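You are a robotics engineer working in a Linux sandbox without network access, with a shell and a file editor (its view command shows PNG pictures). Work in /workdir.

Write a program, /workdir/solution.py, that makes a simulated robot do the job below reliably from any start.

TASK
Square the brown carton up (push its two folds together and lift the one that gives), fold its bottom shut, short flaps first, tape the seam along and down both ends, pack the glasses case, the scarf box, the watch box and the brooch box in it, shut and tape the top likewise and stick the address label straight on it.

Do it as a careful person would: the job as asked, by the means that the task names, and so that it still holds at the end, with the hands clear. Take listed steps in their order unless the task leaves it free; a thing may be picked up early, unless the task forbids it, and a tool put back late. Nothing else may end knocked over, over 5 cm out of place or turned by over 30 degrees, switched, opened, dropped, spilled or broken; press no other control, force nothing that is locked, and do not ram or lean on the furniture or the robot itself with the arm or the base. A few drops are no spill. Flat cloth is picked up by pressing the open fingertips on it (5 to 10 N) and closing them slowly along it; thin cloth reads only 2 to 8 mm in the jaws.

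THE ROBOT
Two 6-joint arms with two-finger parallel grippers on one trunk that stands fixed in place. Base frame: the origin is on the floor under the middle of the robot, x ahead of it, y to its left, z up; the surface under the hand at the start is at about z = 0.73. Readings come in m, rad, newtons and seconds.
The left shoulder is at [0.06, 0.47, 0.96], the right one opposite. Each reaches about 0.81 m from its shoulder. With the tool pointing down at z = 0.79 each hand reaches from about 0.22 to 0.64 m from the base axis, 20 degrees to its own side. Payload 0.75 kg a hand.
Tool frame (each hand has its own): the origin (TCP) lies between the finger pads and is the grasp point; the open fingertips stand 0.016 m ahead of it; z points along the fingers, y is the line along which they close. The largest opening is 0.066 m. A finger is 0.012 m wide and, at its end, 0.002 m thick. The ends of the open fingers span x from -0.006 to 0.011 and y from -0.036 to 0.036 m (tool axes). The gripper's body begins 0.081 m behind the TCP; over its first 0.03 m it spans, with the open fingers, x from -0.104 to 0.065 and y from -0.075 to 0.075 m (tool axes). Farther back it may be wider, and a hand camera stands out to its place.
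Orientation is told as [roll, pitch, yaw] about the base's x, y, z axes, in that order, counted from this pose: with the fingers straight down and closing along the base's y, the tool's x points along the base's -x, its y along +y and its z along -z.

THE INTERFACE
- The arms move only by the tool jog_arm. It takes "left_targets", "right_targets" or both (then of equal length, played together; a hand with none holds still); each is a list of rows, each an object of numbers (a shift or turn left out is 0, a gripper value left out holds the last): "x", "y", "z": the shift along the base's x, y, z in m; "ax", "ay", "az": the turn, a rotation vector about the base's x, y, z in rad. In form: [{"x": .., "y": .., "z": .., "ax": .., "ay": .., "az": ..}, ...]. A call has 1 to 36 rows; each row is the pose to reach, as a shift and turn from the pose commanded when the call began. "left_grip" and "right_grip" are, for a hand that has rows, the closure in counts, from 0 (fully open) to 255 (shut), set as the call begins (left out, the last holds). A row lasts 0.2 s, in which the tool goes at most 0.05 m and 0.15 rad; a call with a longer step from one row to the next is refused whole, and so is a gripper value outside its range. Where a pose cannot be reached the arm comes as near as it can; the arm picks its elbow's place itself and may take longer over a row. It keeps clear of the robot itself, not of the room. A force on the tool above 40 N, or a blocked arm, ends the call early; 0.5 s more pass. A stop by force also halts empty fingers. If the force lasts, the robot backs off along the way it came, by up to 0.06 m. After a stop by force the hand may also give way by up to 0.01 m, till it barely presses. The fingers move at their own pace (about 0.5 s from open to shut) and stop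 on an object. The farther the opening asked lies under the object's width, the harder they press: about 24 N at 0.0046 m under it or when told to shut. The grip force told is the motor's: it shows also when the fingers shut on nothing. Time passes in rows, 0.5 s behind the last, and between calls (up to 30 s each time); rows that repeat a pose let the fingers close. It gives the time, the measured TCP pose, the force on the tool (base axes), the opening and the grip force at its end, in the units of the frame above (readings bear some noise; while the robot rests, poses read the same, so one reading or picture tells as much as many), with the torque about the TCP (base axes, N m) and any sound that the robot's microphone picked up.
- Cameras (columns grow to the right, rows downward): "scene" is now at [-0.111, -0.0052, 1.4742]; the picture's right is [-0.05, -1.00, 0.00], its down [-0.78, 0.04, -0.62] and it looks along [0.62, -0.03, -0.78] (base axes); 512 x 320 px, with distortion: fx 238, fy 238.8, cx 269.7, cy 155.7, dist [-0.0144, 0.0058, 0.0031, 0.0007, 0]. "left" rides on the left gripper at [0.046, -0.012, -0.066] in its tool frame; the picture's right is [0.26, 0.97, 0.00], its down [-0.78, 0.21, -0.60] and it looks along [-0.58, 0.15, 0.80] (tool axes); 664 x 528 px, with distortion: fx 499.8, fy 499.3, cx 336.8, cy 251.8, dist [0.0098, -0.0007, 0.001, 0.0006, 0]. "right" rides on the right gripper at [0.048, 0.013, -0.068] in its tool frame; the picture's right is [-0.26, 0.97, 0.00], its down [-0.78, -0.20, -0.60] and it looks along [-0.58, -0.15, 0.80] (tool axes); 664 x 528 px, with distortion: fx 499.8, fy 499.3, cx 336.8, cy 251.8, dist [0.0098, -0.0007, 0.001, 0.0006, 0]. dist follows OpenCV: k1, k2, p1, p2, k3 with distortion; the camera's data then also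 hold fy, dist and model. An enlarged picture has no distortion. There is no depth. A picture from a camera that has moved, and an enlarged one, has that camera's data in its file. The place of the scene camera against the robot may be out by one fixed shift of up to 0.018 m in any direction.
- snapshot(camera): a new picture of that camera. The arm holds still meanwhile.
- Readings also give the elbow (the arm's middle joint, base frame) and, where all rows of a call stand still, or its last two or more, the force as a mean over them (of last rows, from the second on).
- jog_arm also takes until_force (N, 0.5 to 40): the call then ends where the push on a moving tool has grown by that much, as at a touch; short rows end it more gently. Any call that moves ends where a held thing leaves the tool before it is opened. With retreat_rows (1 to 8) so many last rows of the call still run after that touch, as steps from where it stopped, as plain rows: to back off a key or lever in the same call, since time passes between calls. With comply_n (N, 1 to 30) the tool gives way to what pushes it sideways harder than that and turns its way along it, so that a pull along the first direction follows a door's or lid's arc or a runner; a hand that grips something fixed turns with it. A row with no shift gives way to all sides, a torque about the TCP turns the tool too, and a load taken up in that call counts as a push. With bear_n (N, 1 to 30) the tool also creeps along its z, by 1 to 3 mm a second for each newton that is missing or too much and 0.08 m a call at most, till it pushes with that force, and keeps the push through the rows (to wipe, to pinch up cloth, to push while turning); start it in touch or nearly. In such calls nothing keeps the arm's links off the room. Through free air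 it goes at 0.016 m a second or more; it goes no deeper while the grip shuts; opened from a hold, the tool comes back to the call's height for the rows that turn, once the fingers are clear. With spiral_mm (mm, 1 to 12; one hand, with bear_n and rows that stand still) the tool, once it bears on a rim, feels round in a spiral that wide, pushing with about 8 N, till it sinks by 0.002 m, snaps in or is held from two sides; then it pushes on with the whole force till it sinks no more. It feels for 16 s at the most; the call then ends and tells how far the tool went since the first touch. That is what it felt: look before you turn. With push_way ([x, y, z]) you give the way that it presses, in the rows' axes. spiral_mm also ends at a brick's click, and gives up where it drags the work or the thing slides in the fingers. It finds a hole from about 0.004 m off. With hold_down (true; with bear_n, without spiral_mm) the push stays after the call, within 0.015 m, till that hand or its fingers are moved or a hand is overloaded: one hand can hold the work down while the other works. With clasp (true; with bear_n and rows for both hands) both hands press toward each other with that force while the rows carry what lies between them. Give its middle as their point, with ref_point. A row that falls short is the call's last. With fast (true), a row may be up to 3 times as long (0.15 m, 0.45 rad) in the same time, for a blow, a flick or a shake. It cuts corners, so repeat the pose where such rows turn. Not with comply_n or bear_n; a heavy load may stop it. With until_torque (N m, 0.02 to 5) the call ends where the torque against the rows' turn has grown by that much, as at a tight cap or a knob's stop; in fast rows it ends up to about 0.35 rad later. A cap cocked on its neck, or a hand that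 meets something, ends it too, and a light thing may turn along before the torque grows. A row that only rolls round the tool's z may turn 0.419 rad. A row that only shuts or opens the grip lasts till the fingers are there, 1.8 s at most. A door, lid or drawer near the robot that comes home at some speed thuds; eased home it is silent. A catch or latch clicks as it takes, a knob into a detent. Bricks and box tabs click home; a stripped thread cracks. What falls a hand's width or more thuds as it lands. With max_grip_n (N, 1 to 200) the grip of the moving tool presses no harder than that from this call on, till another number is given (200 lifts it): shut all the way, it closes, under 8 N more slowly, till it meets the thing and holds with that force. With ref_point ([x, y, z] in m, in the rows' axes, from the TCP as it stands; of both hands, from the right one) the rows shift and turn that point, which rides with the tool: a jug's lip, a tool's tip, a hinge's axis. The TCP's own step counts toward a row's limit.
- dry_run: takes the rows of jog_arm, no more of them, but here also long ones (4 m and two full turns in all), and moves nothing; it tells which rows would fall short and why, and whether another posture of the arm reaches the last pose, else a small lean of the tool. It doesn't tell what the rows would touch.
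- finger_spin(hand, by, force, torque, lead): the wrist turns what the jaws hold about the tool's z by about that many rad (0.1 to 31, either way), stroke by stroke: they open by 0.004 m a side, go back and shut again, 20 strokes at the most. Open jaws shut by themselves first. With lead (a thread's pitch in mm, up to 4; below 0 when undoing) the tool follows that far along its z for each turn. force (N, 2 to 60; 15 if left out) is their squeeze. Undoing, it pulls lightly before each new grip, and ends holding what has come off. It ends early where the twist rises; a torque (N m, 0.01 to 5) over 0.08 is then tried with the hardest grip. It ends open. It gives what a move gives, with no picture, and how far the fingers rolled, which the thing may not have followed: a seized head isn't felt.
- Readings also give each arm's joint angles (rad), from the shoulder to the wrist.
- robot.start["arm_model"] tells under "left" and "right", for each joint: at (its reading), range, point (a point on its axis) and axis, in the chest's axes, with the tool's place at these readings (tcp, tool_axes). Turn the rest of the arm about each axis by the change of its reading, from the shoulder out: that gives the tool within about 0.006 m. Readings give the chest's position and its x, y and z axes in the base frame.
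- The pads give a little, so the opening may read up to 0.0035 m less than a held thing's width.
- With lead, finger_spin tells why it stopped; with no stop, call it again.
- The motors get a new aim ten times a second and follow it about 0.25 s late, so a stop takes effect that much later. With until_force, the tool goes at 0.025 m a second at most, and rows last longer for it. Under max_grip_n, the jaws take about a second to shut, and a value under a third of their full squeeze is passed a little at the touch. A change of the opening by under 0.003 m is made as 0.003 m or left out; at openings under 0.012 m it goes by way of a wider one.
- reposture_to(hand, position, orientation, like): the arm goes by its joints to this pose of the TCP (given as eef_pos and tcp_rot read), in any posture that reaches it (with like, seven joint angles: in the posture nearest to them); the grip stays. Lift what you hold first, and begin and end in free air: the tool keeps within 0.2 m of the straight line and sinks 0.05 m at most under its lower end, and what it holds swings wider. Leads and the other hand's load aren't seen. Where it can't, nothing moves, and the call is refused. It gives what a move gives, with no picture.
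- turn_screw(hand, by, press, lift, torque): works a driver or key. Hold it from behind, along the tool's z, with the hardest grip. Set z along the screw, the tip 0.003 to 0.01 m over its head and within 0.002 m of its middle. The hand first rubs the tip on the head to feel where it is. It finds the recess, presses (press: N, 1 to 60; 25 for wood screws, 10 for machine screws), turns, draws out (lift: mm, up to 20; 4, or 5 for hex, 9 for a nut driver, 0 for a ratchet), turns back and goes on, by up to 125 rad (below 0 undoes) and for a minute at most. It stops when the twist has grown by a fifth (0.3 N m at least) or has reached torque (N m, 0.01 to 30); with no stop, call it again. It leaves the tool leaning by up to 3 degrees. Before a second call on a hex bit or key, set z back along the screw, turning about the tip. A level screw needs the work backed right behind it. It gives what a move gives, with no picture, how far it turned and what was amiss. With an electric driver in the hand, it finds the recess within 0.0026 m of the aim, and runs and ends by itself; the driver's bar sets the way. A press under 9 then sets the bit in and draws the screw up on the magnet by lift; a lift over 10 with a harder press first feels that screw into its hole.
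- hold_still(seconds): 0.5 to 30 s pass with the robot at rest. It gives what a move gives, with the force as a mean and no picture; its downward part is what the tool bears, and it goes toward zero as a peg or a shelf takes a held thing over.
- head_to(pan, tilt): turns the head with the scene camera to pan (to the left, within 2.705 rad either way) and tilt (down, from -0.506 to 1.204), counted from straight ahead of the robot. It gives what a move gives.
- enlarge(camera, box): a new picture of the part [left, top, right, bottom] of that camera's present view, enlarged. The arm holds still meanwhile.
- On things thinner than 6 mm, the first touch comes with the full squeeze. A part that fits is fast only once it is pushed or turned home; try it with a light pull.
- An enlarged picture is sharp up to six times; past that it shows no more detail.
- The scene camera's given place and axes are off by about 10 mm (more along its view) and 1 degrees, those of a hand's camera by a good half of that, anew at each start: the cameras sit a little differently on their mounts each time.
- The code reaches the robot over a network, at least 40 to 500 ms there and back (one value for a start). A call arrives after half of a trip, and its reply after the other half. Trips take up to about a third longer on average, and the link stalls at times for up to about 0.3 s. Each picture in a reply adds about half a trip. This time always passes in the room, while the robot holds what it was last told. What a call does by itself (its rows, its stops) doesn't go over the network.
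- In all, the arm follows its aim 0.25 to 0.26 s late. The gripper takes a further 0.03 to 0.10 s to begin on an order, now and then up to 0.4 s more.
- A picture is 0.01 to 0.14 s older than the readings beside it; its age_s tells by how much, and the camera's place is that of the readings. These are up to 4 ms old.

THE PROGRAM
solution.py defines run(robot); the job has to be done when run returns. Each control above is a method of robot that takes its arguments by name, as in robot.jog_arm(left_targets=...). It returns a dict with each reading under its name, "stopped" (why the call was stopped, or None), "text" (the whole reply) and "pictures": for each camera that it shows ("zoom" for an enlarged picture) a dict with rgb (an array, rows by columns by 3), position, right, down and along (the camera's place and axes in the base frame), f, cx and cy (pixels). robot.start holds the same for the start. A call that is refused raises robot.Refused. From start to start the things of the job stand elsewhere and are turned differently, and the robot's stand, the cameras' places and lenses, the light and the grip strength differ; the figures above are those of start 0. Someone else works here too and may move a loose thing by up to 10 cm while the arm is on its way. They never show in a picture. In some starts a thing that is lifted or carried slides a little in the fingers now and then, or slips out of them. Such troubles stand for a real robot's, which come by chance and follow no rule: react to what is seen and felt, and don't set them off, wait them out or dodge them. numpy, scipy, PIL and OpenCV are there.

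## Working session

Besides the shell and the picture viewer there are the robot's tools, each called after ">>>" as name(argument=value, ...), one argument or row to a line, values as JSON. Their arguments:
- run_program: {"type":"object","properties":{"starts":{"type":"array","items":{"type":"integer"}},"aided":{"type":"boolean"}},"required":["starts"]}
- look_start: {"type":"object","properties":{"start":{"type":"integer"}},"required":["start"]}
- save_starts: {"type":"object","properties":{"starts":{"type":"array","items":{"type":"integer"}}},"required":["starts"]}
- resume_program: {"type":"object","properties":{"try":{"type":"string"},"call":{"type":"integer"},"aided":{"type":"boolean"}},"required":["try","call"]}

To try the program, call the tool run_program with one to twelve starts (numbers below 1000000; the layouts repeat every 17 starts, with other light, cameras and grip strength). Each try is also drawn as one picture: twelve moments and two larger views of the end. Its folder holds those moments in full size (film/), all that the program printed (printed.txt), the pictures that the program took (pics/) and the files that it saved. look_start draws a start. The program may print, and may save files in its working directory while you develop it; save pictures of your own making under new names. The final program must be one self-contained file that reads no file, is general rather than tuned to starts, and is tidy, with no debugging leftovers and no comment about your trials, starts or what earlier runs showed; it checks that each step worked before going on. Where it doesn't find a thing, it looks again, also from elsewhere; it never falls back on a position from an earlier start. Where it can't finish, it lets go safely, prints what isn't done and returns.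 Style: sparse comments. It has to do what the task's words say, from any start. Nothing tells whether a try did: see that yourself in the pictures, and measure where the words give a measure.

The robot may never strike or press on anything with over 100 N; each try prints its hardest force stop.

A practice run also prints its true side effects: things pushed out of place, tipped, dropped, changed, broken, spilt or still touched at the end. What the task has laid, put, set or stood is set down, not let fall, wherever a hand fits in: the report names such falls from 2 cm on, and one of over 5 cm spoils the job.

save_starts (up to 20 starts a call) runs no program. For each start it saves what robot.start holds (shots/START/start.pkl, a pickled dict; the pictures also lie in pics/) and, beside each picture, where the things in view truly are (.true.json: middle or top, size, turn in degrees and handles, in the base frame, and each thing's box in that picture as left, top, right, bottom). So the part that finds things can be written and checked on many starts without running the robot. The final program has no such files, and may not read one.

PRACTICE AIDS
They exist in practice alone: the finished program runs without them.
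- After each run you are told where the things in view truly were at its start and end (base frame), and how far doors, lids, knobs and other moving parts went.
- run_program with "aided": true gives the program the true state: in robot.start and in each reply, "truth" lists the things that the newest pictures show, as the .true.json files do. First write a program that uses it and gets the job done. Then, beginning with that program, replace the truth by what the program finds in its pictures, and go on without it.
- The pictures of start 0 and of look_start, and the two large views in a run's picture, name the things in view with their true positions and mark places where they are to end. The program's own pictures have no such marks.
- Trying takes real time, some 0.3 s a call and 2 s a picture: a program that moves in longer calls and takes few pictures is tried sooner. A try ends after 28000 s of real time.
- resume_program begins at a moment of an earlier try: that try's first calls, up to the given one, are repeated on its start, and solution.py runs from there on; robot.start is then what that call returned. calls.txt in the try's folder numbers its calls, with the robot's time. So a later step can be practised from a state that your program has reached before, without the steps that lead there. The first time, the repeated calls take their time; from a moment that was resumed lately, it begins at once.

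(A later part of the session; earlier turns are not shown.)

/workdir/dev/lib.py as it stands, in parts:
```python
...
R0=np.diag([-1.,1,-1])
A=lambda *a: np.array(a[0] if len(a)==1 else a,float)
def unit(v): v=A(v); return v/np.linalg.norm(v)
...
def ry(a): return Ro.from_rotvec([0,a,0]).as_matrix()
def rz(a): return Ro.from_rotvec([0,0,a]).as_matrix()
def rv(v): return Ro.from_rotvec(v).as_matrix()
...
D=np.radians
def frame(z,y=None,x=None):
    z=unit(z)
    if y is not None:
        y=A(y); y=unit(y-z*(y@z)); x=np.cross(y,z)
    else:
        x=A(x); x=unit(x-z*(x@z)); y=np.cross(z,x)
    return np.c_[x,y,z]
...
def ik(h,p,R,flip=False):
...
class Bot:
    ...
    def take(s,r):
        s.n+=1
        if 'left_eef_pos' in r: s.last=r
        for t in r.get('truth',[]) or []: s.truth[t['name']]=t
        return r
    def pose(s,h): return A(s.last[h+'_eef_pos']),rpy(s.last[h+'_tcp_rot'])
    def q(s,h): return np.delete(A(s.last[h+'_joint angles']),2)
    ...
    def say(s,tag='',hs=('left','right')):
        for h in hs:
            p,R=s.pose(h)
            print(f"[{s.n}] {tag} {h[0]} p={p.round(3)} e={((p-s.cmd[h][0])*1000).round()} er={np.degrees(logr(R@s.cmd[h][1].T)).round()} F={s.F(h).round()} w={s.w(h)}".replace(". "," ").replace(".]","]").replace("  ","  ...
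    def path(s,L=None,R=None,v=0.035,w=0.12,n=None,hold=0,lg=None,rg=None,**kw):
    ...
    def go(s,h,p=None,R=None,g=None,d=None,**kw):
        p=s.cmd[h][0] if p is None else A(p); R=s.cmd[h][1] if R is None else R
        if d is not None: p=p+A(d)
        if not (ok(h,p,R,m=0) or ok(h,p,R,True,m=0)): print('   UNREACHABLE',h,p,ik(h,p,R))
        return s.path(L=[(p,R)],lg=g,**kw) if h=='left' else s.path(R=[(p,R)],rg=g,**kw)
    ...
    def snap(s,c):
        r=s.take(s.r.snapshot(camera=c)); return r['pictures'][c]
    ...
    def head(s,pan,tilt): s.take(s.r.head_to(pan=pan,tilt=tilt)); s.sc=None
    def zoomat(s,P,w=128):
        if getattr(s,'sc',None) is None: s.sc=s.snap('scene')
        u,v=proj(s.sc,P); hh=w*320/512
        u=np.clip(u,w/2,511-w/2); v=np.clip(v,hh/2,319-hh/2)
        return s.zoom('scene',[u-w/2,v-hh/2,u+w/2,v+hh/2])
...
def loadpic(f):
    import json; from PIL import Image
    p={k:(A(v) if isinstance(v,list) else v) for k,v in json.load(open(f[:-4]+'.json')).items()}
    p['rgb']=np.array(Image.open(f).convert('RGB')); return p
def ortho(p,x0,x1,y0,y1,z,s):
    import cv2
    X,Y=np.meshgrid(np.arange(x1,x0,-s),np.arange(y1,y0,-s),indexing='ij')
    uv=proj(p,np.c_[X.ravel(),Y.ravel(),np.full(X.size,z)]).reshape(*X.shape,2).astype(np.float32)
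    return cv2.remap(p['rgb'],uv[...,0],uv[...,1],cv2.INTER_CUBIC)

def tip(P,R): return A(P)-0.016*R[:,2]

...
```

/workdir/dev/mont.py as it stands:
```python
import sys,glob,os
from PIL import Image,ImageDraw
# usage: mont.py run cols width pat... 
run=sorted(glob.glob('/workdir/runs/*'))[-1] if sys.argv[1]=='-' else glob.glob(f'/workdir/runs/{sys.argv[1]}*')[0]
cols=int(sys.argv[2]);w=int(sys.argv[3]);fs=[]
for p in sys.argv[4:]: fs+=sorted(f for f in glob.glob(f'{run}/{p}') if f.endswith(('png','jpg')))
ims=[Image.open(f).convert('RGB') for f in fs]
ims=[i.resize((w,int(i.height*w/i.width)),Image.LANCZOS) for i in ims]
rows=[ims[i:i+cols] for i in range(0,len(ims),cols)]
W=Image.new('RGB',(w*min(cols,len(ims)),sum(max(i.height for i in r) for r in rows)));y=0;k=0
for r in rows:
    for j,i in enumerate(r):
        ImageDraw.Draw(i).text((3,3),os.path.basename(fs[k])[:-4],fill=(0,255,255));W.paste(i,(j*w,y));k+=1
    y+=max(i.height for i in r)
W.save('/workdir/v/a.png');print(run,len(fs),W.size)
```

View /workdir/v/a.png

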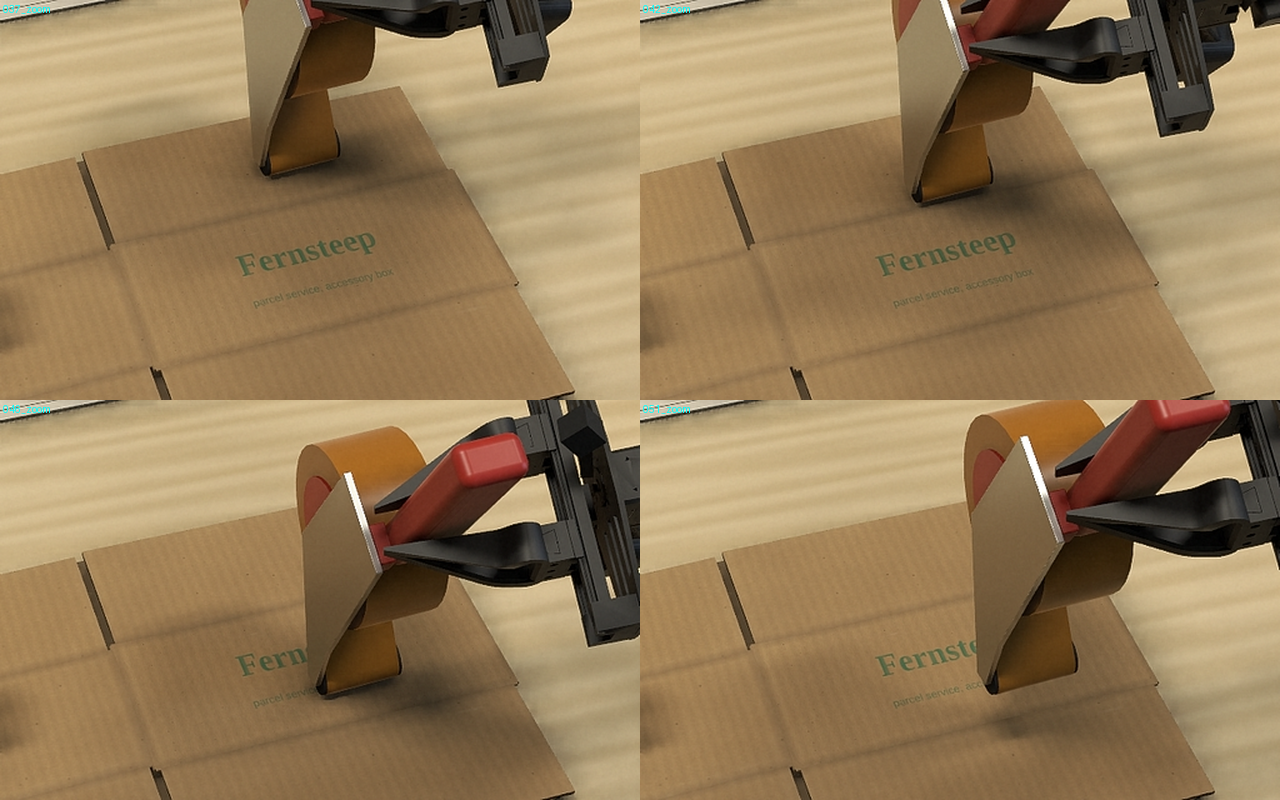

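```bash
cd /workdir; tail -8 runs/015_start1/calls.txt; tail -6 runs/015_start1/printed.txt; ls runs/015_start1/pics | tail -6; python3 - <<'E'
import json,glob
t=json.load(open(glob.glob('shots/1/pics/*scene.true.json')[0]))
for x in (t if isinstance(t,list) else t['things']):
    if 'carton' in x['name']: print({k:v for k,v in x.items() if k!='box'})
E
python3 dev/mont.py 015 2 512 'film/*1[12]*'; ls runs/015_start1/film
```

```text
39 49.0 s jog_arm
40 49.3 s enlarge
41 51.8 s jog_arm
42 52.2 s enlarge
43 54.7 s jog_arm
44 55.0 s enlarge
45 57.3 s jog_arm
46 57.6 s enlarge
[15] 125 r p=[ 0.434 -0.207 0.868] e=[ -1 -0 -11] er=[-1 1 0] F=[ 5 6 -1] w=0.035
   carton [0.438, -0.143, 0.732] -88.0 0 back B:0 back T:0 back wall:57 front B:0 front T:1 left B:-0 left T:2 left wall:123 right B:0 right T:-0 right wall:123
[17] 100 r p=[ 0.436 -0.275 0.904] e=[-1 2 -7] er=[-2 1 -0] F=[ 6 5 -1] w=0.035
   carton [0.438, -0.143, 0.732] -88.0 0 back B:0 back T:0 back wall:87 front B:0 front T:1 left B:-0 left T:1 left wall:93 right B:0 right T:-0 right wall:93
[19] 80 r p=[ 0.438 -0.336 0.908] e=[-0 1 -6] er=[-1 1 -0] F=[ 5 3 -2] w=0.035
   carton [0.438, -0.143, 0.732] -88.0 0 back B:0 back T:0 back wall:92 front B:0 front T:1 left B:-0 left T:1 left wall:88 right B:0 right T:-0 right wall:88
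053_zoom.json
053_zoom.png
056_zoom.json
056_zoom.png
059_zoom.json
059_zoom.png
{'name': 'brown carton', 'centre': [0.437, -0.145, 0.732], 'size': [0.24, 0.101, 0.004], 'yaw': -90.0, 'tilt': 0, 'foot_top_z': [0.73, 0.733]}
{'name': 'brown carton inside', 'top': [0.392, -0.145, 0.818], 'size': [0.228, 0.158], 'yaw': -90.0}
{'name': 'brown carton back bottom flap', 'centre': [0.343, -0.315, 0.742], 'handles': [[0.309, -0.354, 0.742]], 'moves': 'turns', 'axis': [0.0, -1.0, 0.0], 'pivot': [0.386, -0.315, 0.742], 'now': 0.0, 'shut_open': [90.0, 0.0]}
{'name': 'brown carton back wall', 'centre': [0.437, -0.315, 0.742], 'moves': 'turns', 'axis': [-1.0, 0.0, 0.0], 'pivot': [0.437, -0.435, 0.74], 'now': 178.0, 'shut_open': [90.0, 0.0]}
{'name': 'brown carton front bottom flap', 'centre': [0.343, -0.145, 0.732], 'handles': [[0.308, -0.106, 0.732]], 'moves': 'turns', 'axis': [0.0, 1.0, 0.0], 'pivot': [0.386, -0.145, 0.732], 'now': 0.0, 'shut_open': [90.0, 0.0]}
{'name': 'brown carton left bottom flap', 'centre': [0.347, -0.11, 0.739], 'handles': [[0.312, -0.137, 0.74]], 'moves': 'turns', 'axis': [0.0, -1.0, 0.03], 'pivot': [0.39, -0.11, 0.739], 'now': 0.0, 'shut_open': [90.0, 0.0]}
{'name': 'brown carton left wall', 'centre': [0.437, -0.11, 0.739], 'moves': 'turns', 'axis': [-1.0, 0.0, 0.0], 'pivot': [0.437, -0.195, 0.74], 'now': 2.0, 'shut_open': [90.0, 0.0]}
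{'name': 'brown carton back top flap', 'centre': [0.531, -0.315, 0.742], 'handles': [[0.566, -0.315, 0.742]], 'moves': 'turns', 'axis': [0.0, 1.0, 0.0], 'pivot': [0.488, -0.315, 0.742], 'now': 0.0, 'shut_open': [90.0, 0.0]}
{'name': 'brown carton front top flap', 'centre': [0.531, -0.145, 0.732], 'handles': [[0.566, -0.145, 0.732]], 'moves': 'turns', 'axis': [0.0, -1.0, 0.0], 'pivot': [0.488, -0.145, 0.732], 'now': 0.0, 'shut_open': [90.0, 0.0]}
{'name': 'brown carton left top flap', 'centre': [0.527, -0.11, 0.739], 'handles': [[0.562, -0.11, 0.739]], 'moves': 'turns', 'axis': [0.0, 1.0, -0.03], 'pivot': [0.484, -0.11, 0.739], 'now': 0.0, 'shut_open': [90.0, 0.0]}
/workdir/runs/015_start1 1 (512, 320)
00_32s.png
01_34s.png
02_34s.png
03_40s.png
04_40s.png
05_40s.png
06_47s.png
07_47s.png
08_52s.png
09_57s.png
10_57s.png
11_58s.png
```

View /workdir/runs/015_start1/film.png

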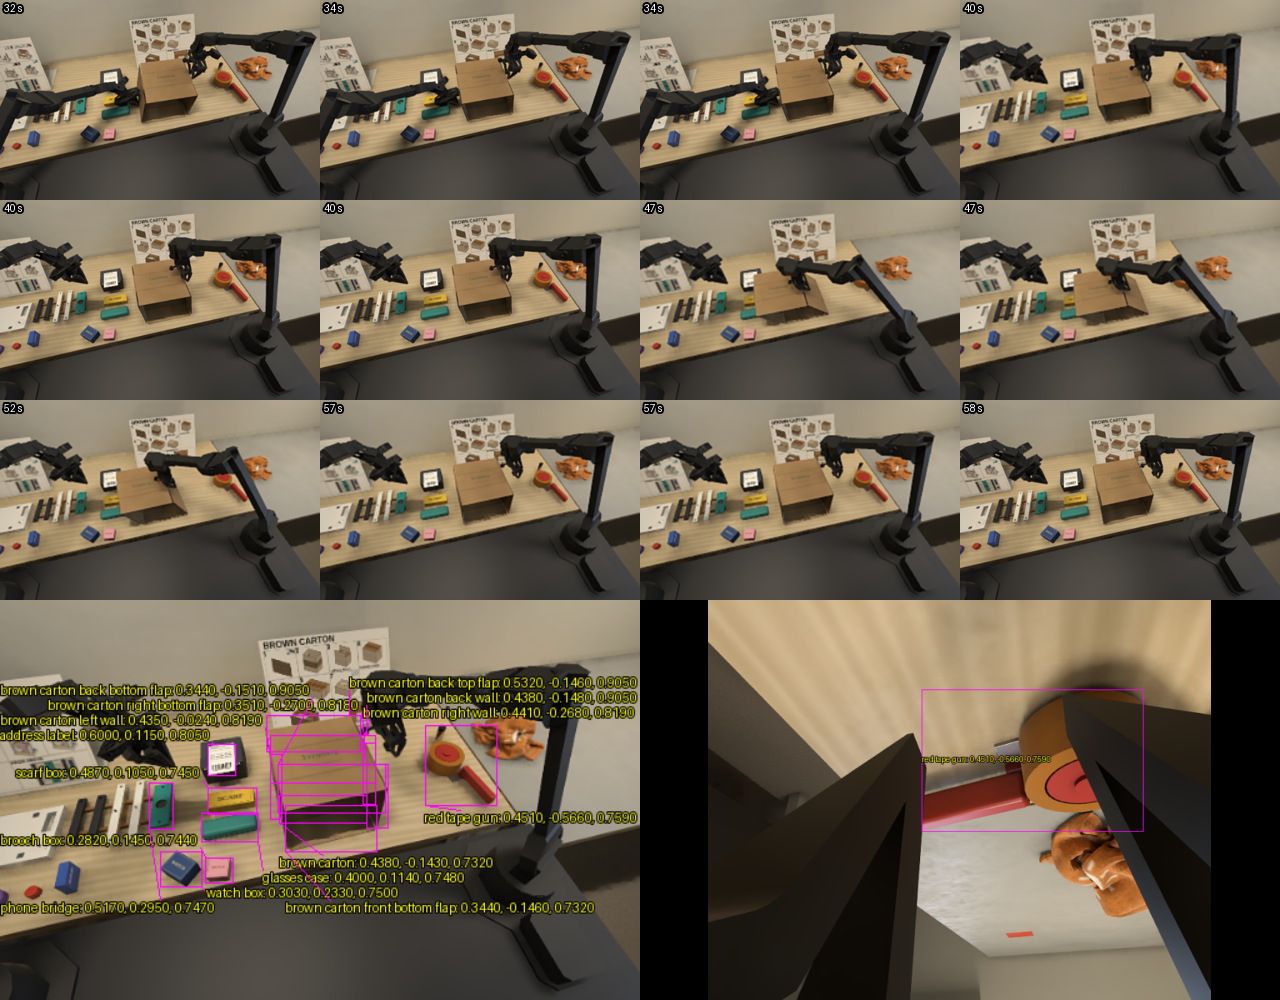

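```bash
cd /workdir; cat >> dev/lib.py <<'E'
def cframe(b):
    """carton centre and axes (to left wall, to back wall, to top) from the newest truth"""
    T={k.replace('brown carton','').strip():v for k,v in b.fresh.items() if k.startswith('brown carton')}
    M={'':(0,-.0867,0),'back wall':(0,.0867,0),'left wall':(.1218,0,0),'right wall':(-.1218,0,0)}
    a=[];w=[]
    for k,v in M.items():
        if k in T: a.append(v); w.append(T[k]['centre'])
    for s,m in (('front',(0,-.0867,.051)),('back',(0,.0867,.051)),('left',(.1218,0,.047)),('right',(-.1218,0,.047))):
        for e,g in (('top',1),('bottom',-1)):
            k=f'{s} {e} flap'
            if k in T: a.append((m[0],m[1],m[2]*g)); w.append(T[k]['pivot'])
    a=A(a);w=A(w); R=Ro.align_vectors(w-w.mean(0),a-a.mean(0))[0].as_matrix()
    return w.mean(0)-R@a.mean(0),R
def cshow(b,tag=''):
    c,R=cframe(b); o=[]
    for n in ('left wall','left bottom','right bottom','front bottom','back bottom','left top','right top','front top','back top'):
        t=b.fresh.get('brown carton '+n+('' if 'wall' in n else ' flap')); o.append('%.0f'%t['now'] if t else '?')
    print(f'   {tag} c={c.round(3)} long={R[:,0].round(2)} up={R[:,2].round(2)} wall {o[0]} B',*o[1:5],'T',*o[5:]); return c,R
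E
python3 - <<'E'
import re
s=open('/workdir/dev/lib.py').read()
s=s.replace("        for t in r.get('truth',[]) or []: s.truth[t['name']]=t\n","        for t in r.get('truth',[]) or []: s.truth[t['name']]=t\n        if r.get('truth') and r.get('pictures'): s.fresh={t['name']:t for t in r['truth']}\n")
open('/workdir/dev/lib.py','w').write(s)
E
cat > dev/step.py <<'E'
from lib import *
def run(robot):
    b=Bot(robot)
    b.head(-0.2,0.85); b.snap('scene'); c,C=cshow(b); b.say()
    def look(tag): b.zoomat((0.42,-0.15,0.86),220); cshow(b,tag); b.say(tag)
    yaw=np.arctan2(C[1,2],C[0,2]); Y=rz(yaw)
    Rp=Y@ry(D(-70))@R0
    pl=c+Y@A(-0.105,0.122,0.01); pr=c+Y@A(-0.105,-0.122,0.01); back=-Rp[:,2]*0.065
    b.path(L=[(A(0.33,0.08,1.03),R0)],R=[(A(0.40,-0.36,1.03),R0)],lg=60,rg=60)
    b.path(L=[(pl+back+A(0,0,0.12),Rp),(pl+back,Rp)],R=[(pr+back+A(0,0,0.12),Rp),(pr+back,Rp)]); look('pre')
    b.path(L=[(pl,Rp)],R=[(pr,Rp)],v=0.02); b.path(L=[(pl,Rp)],R=[(pr,Rp)],n=4,lg=255,rg=255); look('pinch')
    def at(cc,M): return (cc+M@(pl-c),M@Rp),(cc+M@(pr-c),M@Rp)
    def move(seq,**kw):
        w=[at(*x) for x in seq]; b.path(L=[x[0] for x in w],R=[x[1] for x in w],**kw)
    c1=A(0.44,-0.16,0.91)
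    move([(c+A(0,0,0.03),np.eye(3))]+[(c+(c1-c)*min(1,0.4+k/6),ry(D(10*k))@Y.T) for k in range(1,10)],v=0.02); look('up')
    move([(c1,rz(D(10*k))@ry(D(90))@Y.T) for k in range(1,10)],v=0.025); look('yaw')
    move([(A(0.44,-0.16,0.868),rz(D(90))@ry(D(90))@Y.T)],v=0.012); look('down')
    b.path(L=[b.cmd['left']],R=[b.cmd['right']],n=3,lg=120,rg=120)
    b.path(L=[(b.cmd['left'][0]+A(0,0,0.08),b.cmd['left'][1])],R=[(b.cmd['right'][0]+A(0,0,0.08),b.cmd['right'][1])]); look('free')
E
```

```text
(no output)
```

>>> resume_program(
  try="runs/015_start1",
  call=46,
  aided=true,
)

```text
start 1: the program ran to its end; ended at 84 s after 18 calls; force stops 0; side effects: none; picture: runs/018_start1/film.png
truly, at the start (base frame, m): brown carton middle [0.437, -0.145, 0.732], turned -90.0 degrees; glasses case middle [0.403, 0.105, 0.748], turned -89.0 degrees; brown carton inside top [0.392, -0.145, 0.818], turned -90.0 degrees; scarf box middle [0.487, 0.105, 0.745], turned -92.0 degrees; watch box middle [0.303, 0.233, 0.75], turned -132.0 degrees; brooch box middle [0.282, 0.145, 0.744], turned -100.0 degrees; address label middle [0.6, 0.115, 0.805], turned -90.0 degrees; brown carton back bottom flap middle [0.343, -0.315, 0.742], turned to 0.0 degrees (shut 90.0, open 0.0); brown carton back wall middle [0.437, -0.315, 0.742], turned to 178.0 degrees (shut 90.0, open 0.0); brown carton front bottom flap middle [0.343, -0.145, 0.732], turned to 0.0 degrees (shut 90.0, open 0.0); brown carton left bottom flap middle [0.347, -0.11, 0.739], turned to 0.0 degrees (shut 90.0, open 0.0); brown carton left wall middle [0.437, -0.11, 0.739], turned to 2.0 degrees (shut 90.0, open 0.0); brown carton back top flap middle [0.531, -0.315, 0.742], turned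 to 0.0 degrees (shut 90.0, open 0.0); brown carton front top flap middle [0.531, -0.145, 0.732], turned to 0.0 degrees (shut 90.0, open 0.0); brown carton left top flap middle [0.527, -0.11, 0.739], turned to 0.0 degrees (shut 90.0, open 0.0); red tape gun middle [0.451, -0.566, 0.759], turned 10.0 degrees
truly, at the end (base frame, m): brown carton middle [0.49, -0.101, 0.732], turned -83.0 degrees; glasses case middle [0.4, 0.114, 0.748], turned -90.0 degrees; scarf box middle [0.487, 0.105, 0.745], turned -92.0 degrees; watch box middle [0.303, 0.233, 0.75], turned -132.0 degrees; brooch box middle [0.282, 0.145, 0.744], turned -100.0 degrees; brown carton back bottom flap middle [0.401, -0.145, 0.903], turned to -0.8 degrees (shut 90.0, open 0.0); brown carton back wall middle [0.494, -0.133, 0.902], turned to 101.1 degrees (shut 90.0, open 0.0); brown carton left bottom flap middle [0.388, -0.009, 0.817], turned to 1.5 degrees (shut 90.0, open 0.0); brown carton right bottom flap middle [0.418, -0.247, 0.817], turned to 3.7 degrees (shut 90.0, open 0.0); brown carton left wall middle [0.477, 0.004, 0.817], turned to 78.9 degrees (shut 90.0, open 0.0); brown carton right wall middle [0.507, -0.238, 0.817], turned to 78.9 degrees (shut 90.0, open 0.0); brown carton back top flap middle [0.587, -0.122, 0.902], turned to 0.1 degrees (shut 90.0, open 0.0); brown carton right top flap middle [0.597, -0.227, 0.817], turned to 0.1 degrees (shut 90.0, open 0.0); brown carton left top flap middle [0.566, 0.015, 0.817], turned to 0.5 degrees (shut 90.0, open 0.0); brown carton front bottom flap middle [0.397, -0.113, 0.733], turned to 1.1 degrees (shut 90.0, open 0.0); brown carton front top flap middle [0.583, -0.089, 0.732], turned to 1.0 degrees (shut 90.0, open 0.0)
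truly, parts that move: brown carton back bottom flap turns from 90 (shut) to 0 (open) degrees: 0 at the start, -1.6 to 0 on the way, -0.8 at the end; brown carton back wall turns from 90 (shut) to 0 (open) degrees: 178 at the start, 45 to 178 on the way, 101.1 at the end; brown carton front bottom flap turns from 90 (shut) to 0 (open) degrees: 0 at the start, 0 to 1.1 on the way, 1.1 at the end; brown carton left bottom flap turns from 90 (shut) to 0 (open) degrees: 0 at the start, -5.9 to 1.5 on the way, 1.5 at the end; brown carton left wall turns from 90 (shut) to 0 (open) degrees: 2 at the start, 2 to 135 on the way, 78.9 at the end; brown carton back top flap turns from 90 (shut) to 0 (open) degrees: 0 at the start, 0 to 0.1 on the way, 0.1 at the end; brown carton front top flap turns from 90 (shut) to 0 (open) degrees: 0 at the start, 0 to 1 on the way, 1 at the end; brown carton left top flap turns from 90 (shut) to 0 (open) degrees: 0 at the start, 0 to 1.7 on the way, 0.5 at the end
0 0 T ? -0 ? 0
[2] l p=[0.429 0.182 0.987] e=[ 6 -3 -0] er=[0 1 0] F=[ 2 -1 -0] w=0.0
[2] r p=[ 0.438 -0.336 0.908] e=[-1 1 -6] er=[-1 1 -0] F=[ 4 4 -0] w=0.035
   >> left hand out of reach, approached as far as the arm can: row 15 (row 15: the arm would meet the robot's body; short by 0.008 m and 0.0 rad) | right hand out of reach, approached as far as the arm can: row 15 (row 15: the arm would meet the robot's body; short
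   pre c=[ 0.438 -0.146  0.819] long=[-0.03  1.    0.01] up=[1.   0.03 0.  ] wall 88 B -0 0 0 0 T 1 -0 ? 0
[6] pre l p=[ 0.272 -0.029 0.866] e=[ 4 -1 15] er=[ 1 -0 -1] F=[-1 1 1] w=0.0509
[6] pre r p=[ 0.275 -0.271 0.868] e=[ 0 1 17] er=[0 1 0] F=[ 0 -0 2] w=0.05
   pinch c=[ 0.458 -0.15   0.817] long=[-0.08  1.    0.05] up=[ 1.    0.08 -0.  ] wall 81 B -6 1 0 0 T 1 -0 ? 0
[9] pinch l p=[ 0.334 -0.025 0.841] e=[ 4 2 12] er=[ 2 -0 -1] F=[-2 4 2] w=0.0025
[9] pinch r p=[ 0.336 -0.272 0.845] e=[-1 -1 17] er=[-1 0 0] F=[-0 -2 2] w=0.0
   >> left hand out of reach, approached as far as the arm can: row 13 (row 13: the arm is stretched; short by 0.009 m and 0.07 rad)
   up c=[ 0.448 -0.153  0.893] long=[-0.03  1.    0.07] up=[ 0.69  0.07 -0.72] wall 82 B -4 4 0 0 T 1 -0 ? ?
[11] up l p=[ 0.38 -0.038 1.001] e=[-70  0 -14] er=[ 1 -44 -0] F=[-1 6 -1] w=0.0023
[11] up r p=[ 0.378 -0.285 1.009] e=[-72 -3 -6] er=[ -1 -39  0] F=[-3 -3 -2] w=0.0
   >> left hand out of reach, approached as far as the arm can: row 2 (row 2: the arm is stretched; short by 0.01 m and 0.087 rad)
   yaw c=[ 0.455 -0.144  0.892] long=[-0.15  0.99  0.06] up=[ 0.68  0.15 -0.72] wall 82 B -5 5 0 0 T 1 -0 ? ?
[13] yaw l p=[ 0.372 -0.036 1  ] e=[ 54 114 -15] er=[ 36 -32 -80] F=[ 2 -0 0] w=0.0024
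[13] yaw r p=[ 0.399 -0.282 1.008] e=[-163 -132  -7] er=[ 32 -28 -77] F=[-3 -3 -2] w=0.0
   down c=[ 0.452 -0.15   0.88 ] long=[-0.18  0.98  0.04] up=[ 0.71  0.16 -0.69] wall 77 B -6 16 0 -2 T 0 0 ? ?
[15] down l p=[ 0.36 -0.042 0.979] e=[ 42 108  6] er=[ 36 -35 -81] F=[-2 -4 17] w=0.0026
[15] down r p=[ 0.402 -0.28  0.974] e=[-160 -130  1] er=[ 33 -28 -77] F=[-2 -3 6] w=0.0
   >> left hand out of reach, approached as far as the arm can: row 2 (row 2: the arm is stretched; short by 0.007 m and 0.0 rad)
   free c=[ 0.492 -0.118  0.817] long=[-0.12  0.99  0.05] up=[ 0.99  0.12 -0.  ] wall 79 B 2 4 1 -1 T 0 0 ? 0
[18] free l p=[ 0.363 -0.038 1.007] e=[ 45 112 -46] er=[ 36 -33 -81] F=[-2 5 -1] w=0.0346
[18] free r p=[ 0.4  -0.279 1.011] e=[-162 -129 -42] er=[ 31 -27 -77] F=[ 0 1 -2] w=0.035
```

```bash
cd /workdir; ls runs/018*/pics | grep zoom.png | tail -6 | tr '\n' ' '; python3 dev/mont.py - 3 430 $(ls runs/018*/pics | grep zoom.png | tail -6 | sed 's|^|pics/|')
```

```text
067_zoom.png 070_zoom.png 073_zoom.png 075_zoom.png 077_zoom.png 081_zoom.png /workdir/runs/018_start1 6 (1290, 536)
```

View /workdir/v/a.png

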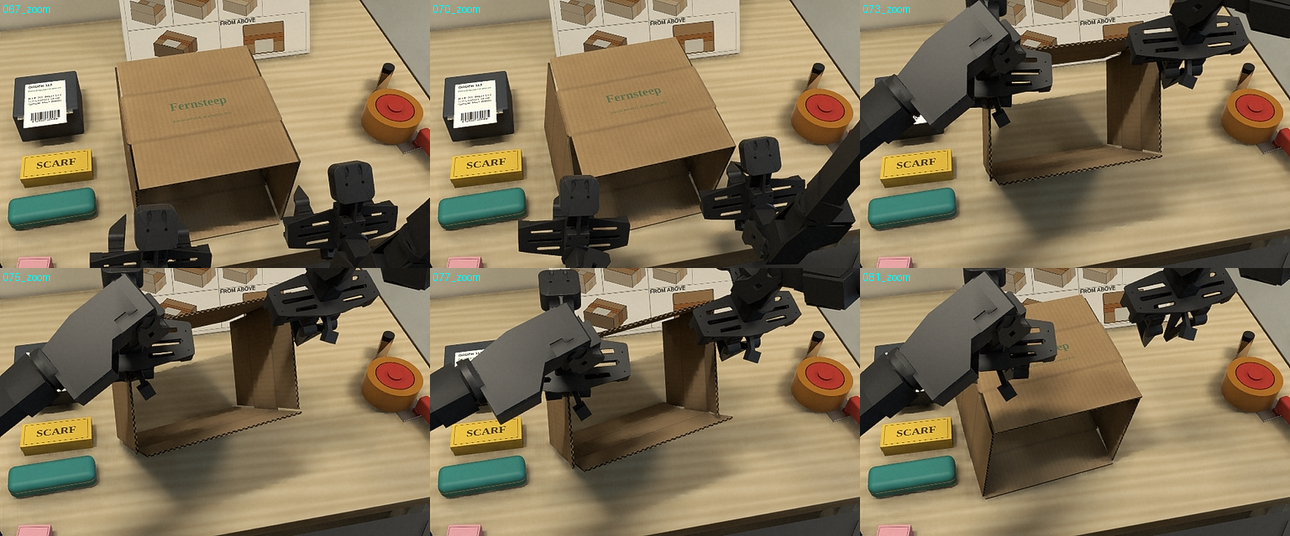

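```bash
cd /workdir
python3 - <<'E'
import json,glob,numpy as np
for k in range(17):
    T={}
    for f in glob.glob(f'shots/{k}/pics/*.true.json'):
        t=json.load(open(f))
        for x in (t if isinstance(t,list) else t['things']): T[x['name']]=x
    s='%2d'%k
    for n in ('brown carton','red tape gun','address label','glasses case','scarf box','watch box','brooch box'):
        x=T.get(n); s+=' | '+('%4.0f %4.0f %4.0f'%(x['centre'][0]*1e3,x['centre'][1]*1e3,x['yaw']) if x else '   -    -    -')
    print(s)
E
```

```text
 0 |  343 -168  -78 |  486 -506   17 |  556  183 -104 |  329   80  -64 |  525  -18 -105 |  261  271  139 |  442  182   65
 1 |  437 -145  -90 |  451 -566   10 |  600  115  -90 |  403  105  -89 |  487  105  -92 |  303  233 -132 |  282  145 -100
 2 |  438  -85  -83 |    -    -    - |  686  183 -101 |  472  186  -87 |  594  141   84 |  358  124 -149 |  435  317 -166
 3 |  487 -145  -90 |    -    -    - |  650  115  -90 |  453  105  -89 |  537  105  -92 |  367   55  -88 |  390  233  113
 4 |  379  -94  -95 |    -    -    - |  609   95  -60 |  400  134  -91 |  497  223   97 |  313   92  -47 |  367  290  105
 5 |  487 -145  -90 |    -    -    - |  650  115  -90 |  453  105  -89 |  537  105  -92 |  367   55  -88 |  369  221  -39
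 6 |  487 -145  -90 |    -    -    - |  650  115  -90 |  453  105  -89 |  554   86  -89 |  367   55  -88 |  336  226   38
 7 |    -    -    - |    -    -    - |  531   78  -76 |  357   92  -89 |  433  111  -85 |  274  158    4 |  340  301  -82
 8 |  487 -145  -90 |    -    -    - |  650  115  -90 |  451   83   80 |  565  132   87 |  367   55  -88 |  340  246 -116
 9 |  421 -106  -63 |    -    -    - |  616  109  -83 |  422  194  -94 |  526  178   94 |  317   79   25 |  319  221  -66
10 |  474 -123  -88 |    -    -    - |  632  178  -73 |  405  118  -89 |  506  125  -87 |  312  147  -97 |  470  269  126
11 |  487 -145  -90 |    -    -    - |  650  115  -90 |  448  160   99 |  549  120  -71 |  340   99 -162 |  350  181  118
12 |  526 -181  -92 |    -    -    - |  593   72  -73 |  400   48  -96 |  484   27  -84 |  380  186 -165 |  299   89 -105
13 |  479 -192  -76 |    -    -    - |  659  137  -87 |  482   44  -85 |  558   75  -90 |  370   37  113 |  414  268    5
14 |  446  -89  -91 |    -    -    - |  637  143 -112 |  403  155  -89 |  500  124 -100 |  316  108   19 |  373  298  133
15 |  487 -145  -90 |    -    -    - |  650  115  -90 |  453  105  -89 |  550  125   77 |  379  240   13 |  364   44  -54
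16 |  487 -145  -90 |    -    -    - |  650  115  -90 |  426  251  -81 |  557  106   91 |  367   55  -88 |  339  245   41
```

View /workdir/v/ov0.png

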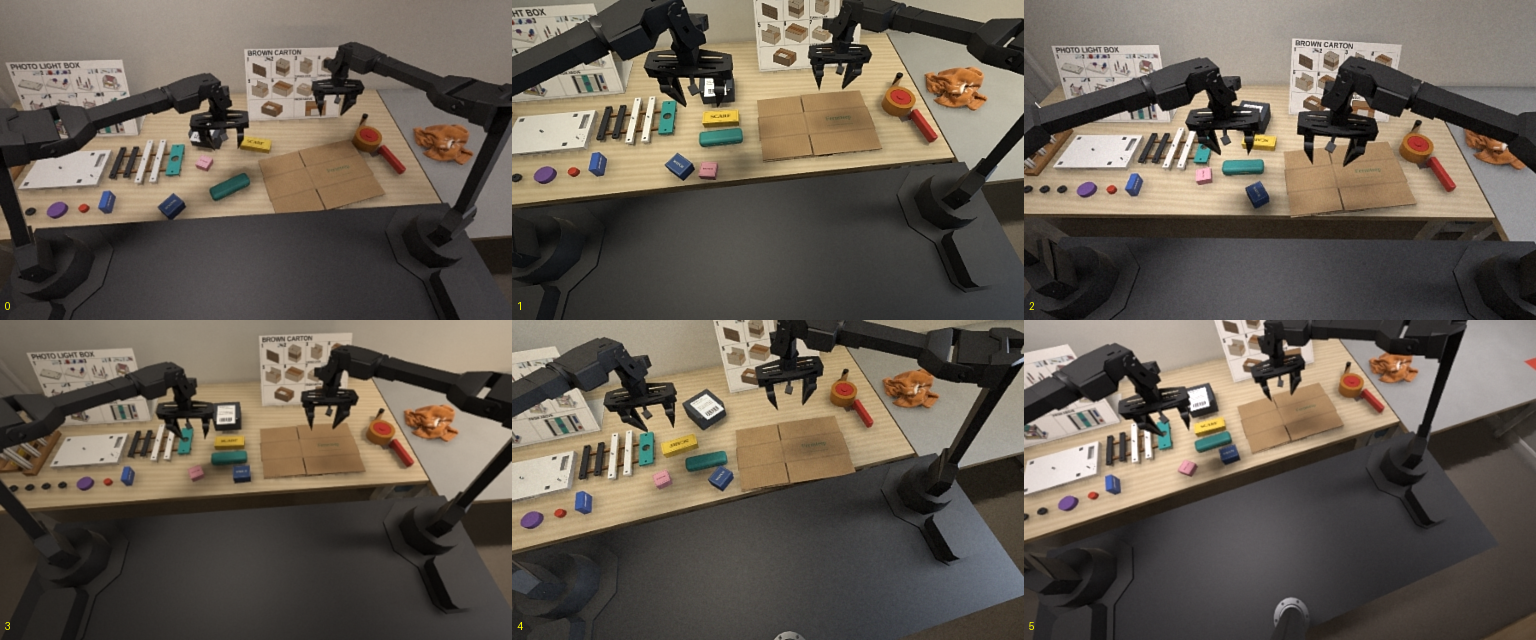

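```bash
cd /workdir; cat > dev/orth.py <<'E'
import sys,glob,cv2; sys.path.insert(0,'/workdir/dev')
from lib import *
ims=[]
for k in range(17):
    p=loadpic(glob.glob(f'shots/{k}/pics/*scene.png')[0]); s=0.0033
    o=ortho(p,0.15,0.9,-0.75,0.35,0.73,s).copy()
    for x in (0.3,0.5,0.7): cv2.line(o,(0,int((0.9-x)/s)),(o.shape[1],int((0.9-x)/s)),(0,255,255),1)
    for y in (0,-0.3,-0.6): cv2.line(o,(int((0.35-y)/s),0),(int((0.35-y)/s),o.shape[0]),(0,255,255),1)
    cv2.putText(o,str(k),(4,16),0,0.6,(255,255,0),2); ims.append(o)
ims+=[ims[0]*0]*3
cv2.imwrite('v/a.png',np.vstack([np.hstack(ims[i:i+5]) for i in range(0,20,5)])[...,::-1])
E
python3 dev/orth.py
```

```text
(no output)
```

View /workdir/v/a.png

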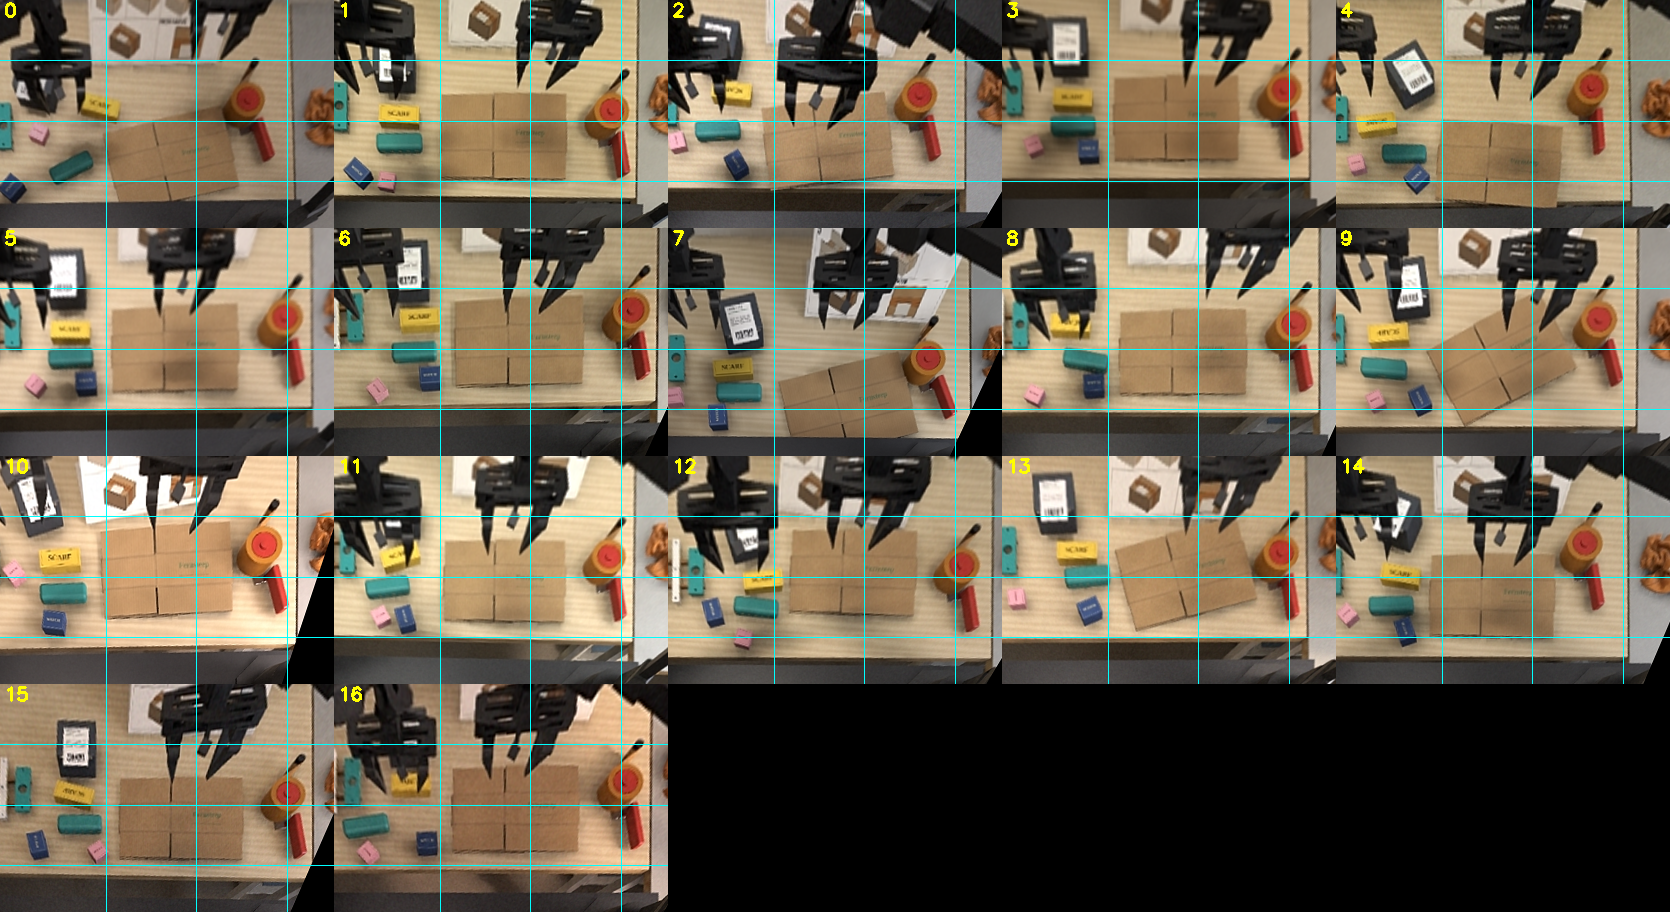

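```bash
cd /workdir
cat >> dev/lib.py <<'E'
def chk(h,W,tag=''):
    Q=[ik(h,p,R) for p,R in W]
    if any(q is None for q in Q): print(tag,h,'UNREACH',[i for i,q in enumerate(Q) if q is None]); return
    Q=np.degrees(Q); print(tag,h,'min',Q.min(0).round(),'max',Q.max(0).round(),'step',np.abs(np.diff(Q,axis=0)).max().round() if len(Q)>1 else '')
def clasp_pose(c,n,half,off,roll,tilt,side):
    """hand on the face at c+side*n*half; off: contact offset in the face, turning with roll about n"""
    M=rv(n*roll); P=c+side*n*half+M@off
    R=frame(-side*n,x=M@A(0,0,-1)); R=R@ry(tilt)
    return tip(P,R),R
E
cat > dev/step.py <<'E'
from lib import *
def run(robot):
    b=Bot(robot)
    b.head(-0.2,0.85); b.snap('scene'); c,C=cshow(b)
    def look(tag): b.zoomat((0.42,-0.15,0.86),240); cshow(b,tag); b.say(tag)
    n=unit(C[:,0]*A(1,1,0)); off=A(0,0,0.02)
    def both(seq,**kw):
        W={s:[clasp_pose(cc,nn,half,off,roll,tilt,s) for cc,nn,half,roll,tilt in seq] for s in (1,-1)}
        chk('left',W[1]); chk('right',W[-1])
        return b.path(L=W[1],R=W[-1],**kw)
    t=D(15)
    b.go('right',d=(0,-0.03,0.05))
    both([(c+A(0,0,0.13),n,0.165,0,t),(c,n,0.16,0,t)],lg=80,rg=80); look('pre')
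    both([(c,n,0.108,0,t)],v=0.01); look('clasp')
    c1=A(0.42,-0.15,0.91); y=A(0,1,0)
    both([(c+A(0,0,0.03),n,0.108,0,t)]+[(c+(c1-c)*min(1,0.4+k/6),y,0.108,D(10*k),t*(1-k/9)) for k in range(1,10)],v=0.02); look('up')
    both([(A(0.42,-0.15,0.866),y,0.108,D(90),0)],v=0.01); look('down')
    both([(A(0.42,-0.15,0.866),y,0.16,D(90),0)],v=0.01); look('free')
E
python3 - <<'E'
import sys; sys.path.insert(0,'/workdir/dev')
from lib import *
for s,h in ((1,'left'),(-1,'right')):
    print(clasp_pose(A(.42,-.15,.82),A(0,1,0),.108,A(0,0,.02),0,D(15),s)[1][:,2])
    chk(h,[clasp_pose(A(.42,-.15,.9),A(0,1,0),.108,A(0,0,.02),D(k),0,s) for k in range(0,91,10)])
    chk(h,[clasp_pose(A(.42,-.15,.9),A(0,1,0),.08,A(0,0,.0),D(k),0,s) for k in range(-180,1,10)])
    chk(h,[clasp_pose(A(.42,-.15,.9),A(0,1,0),.08,A(0,0,.0),D(k),0,s) for k in range(0,181,10)])
E
```

```text
[ 0.     -0.9659 -0.2588]
 left min [  38.   45.   85.  118.   63. -142.] max [ 39.  50.  90. 120.  64. -51.] step 10.0
 left min [  42.   50.   84.  122.   61. -172.] max [ 42.  50.  84. 122.  61. 178.] step 350.0
 left min [  42.   50.   84.  122.   61. -142.] max [ 42.  50.  84. 122.  61.  38.] step 10.0
[ 0.      0.9659 -0.2588]
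 right min [  -1.   33.  112.   89.   90. -150.] max [ -1.  38. 118.  89.  90. -60.] step 10.0
 right min [   4.   36.  117.   93.   88. -173.] max [  4.  36. 117.  93.  88. 177.] step 350.0
 right min [   4.   36.  117.   93.   88. -153.] max [  4.  36. 117.  93.  88.  27.] step 10.0
```

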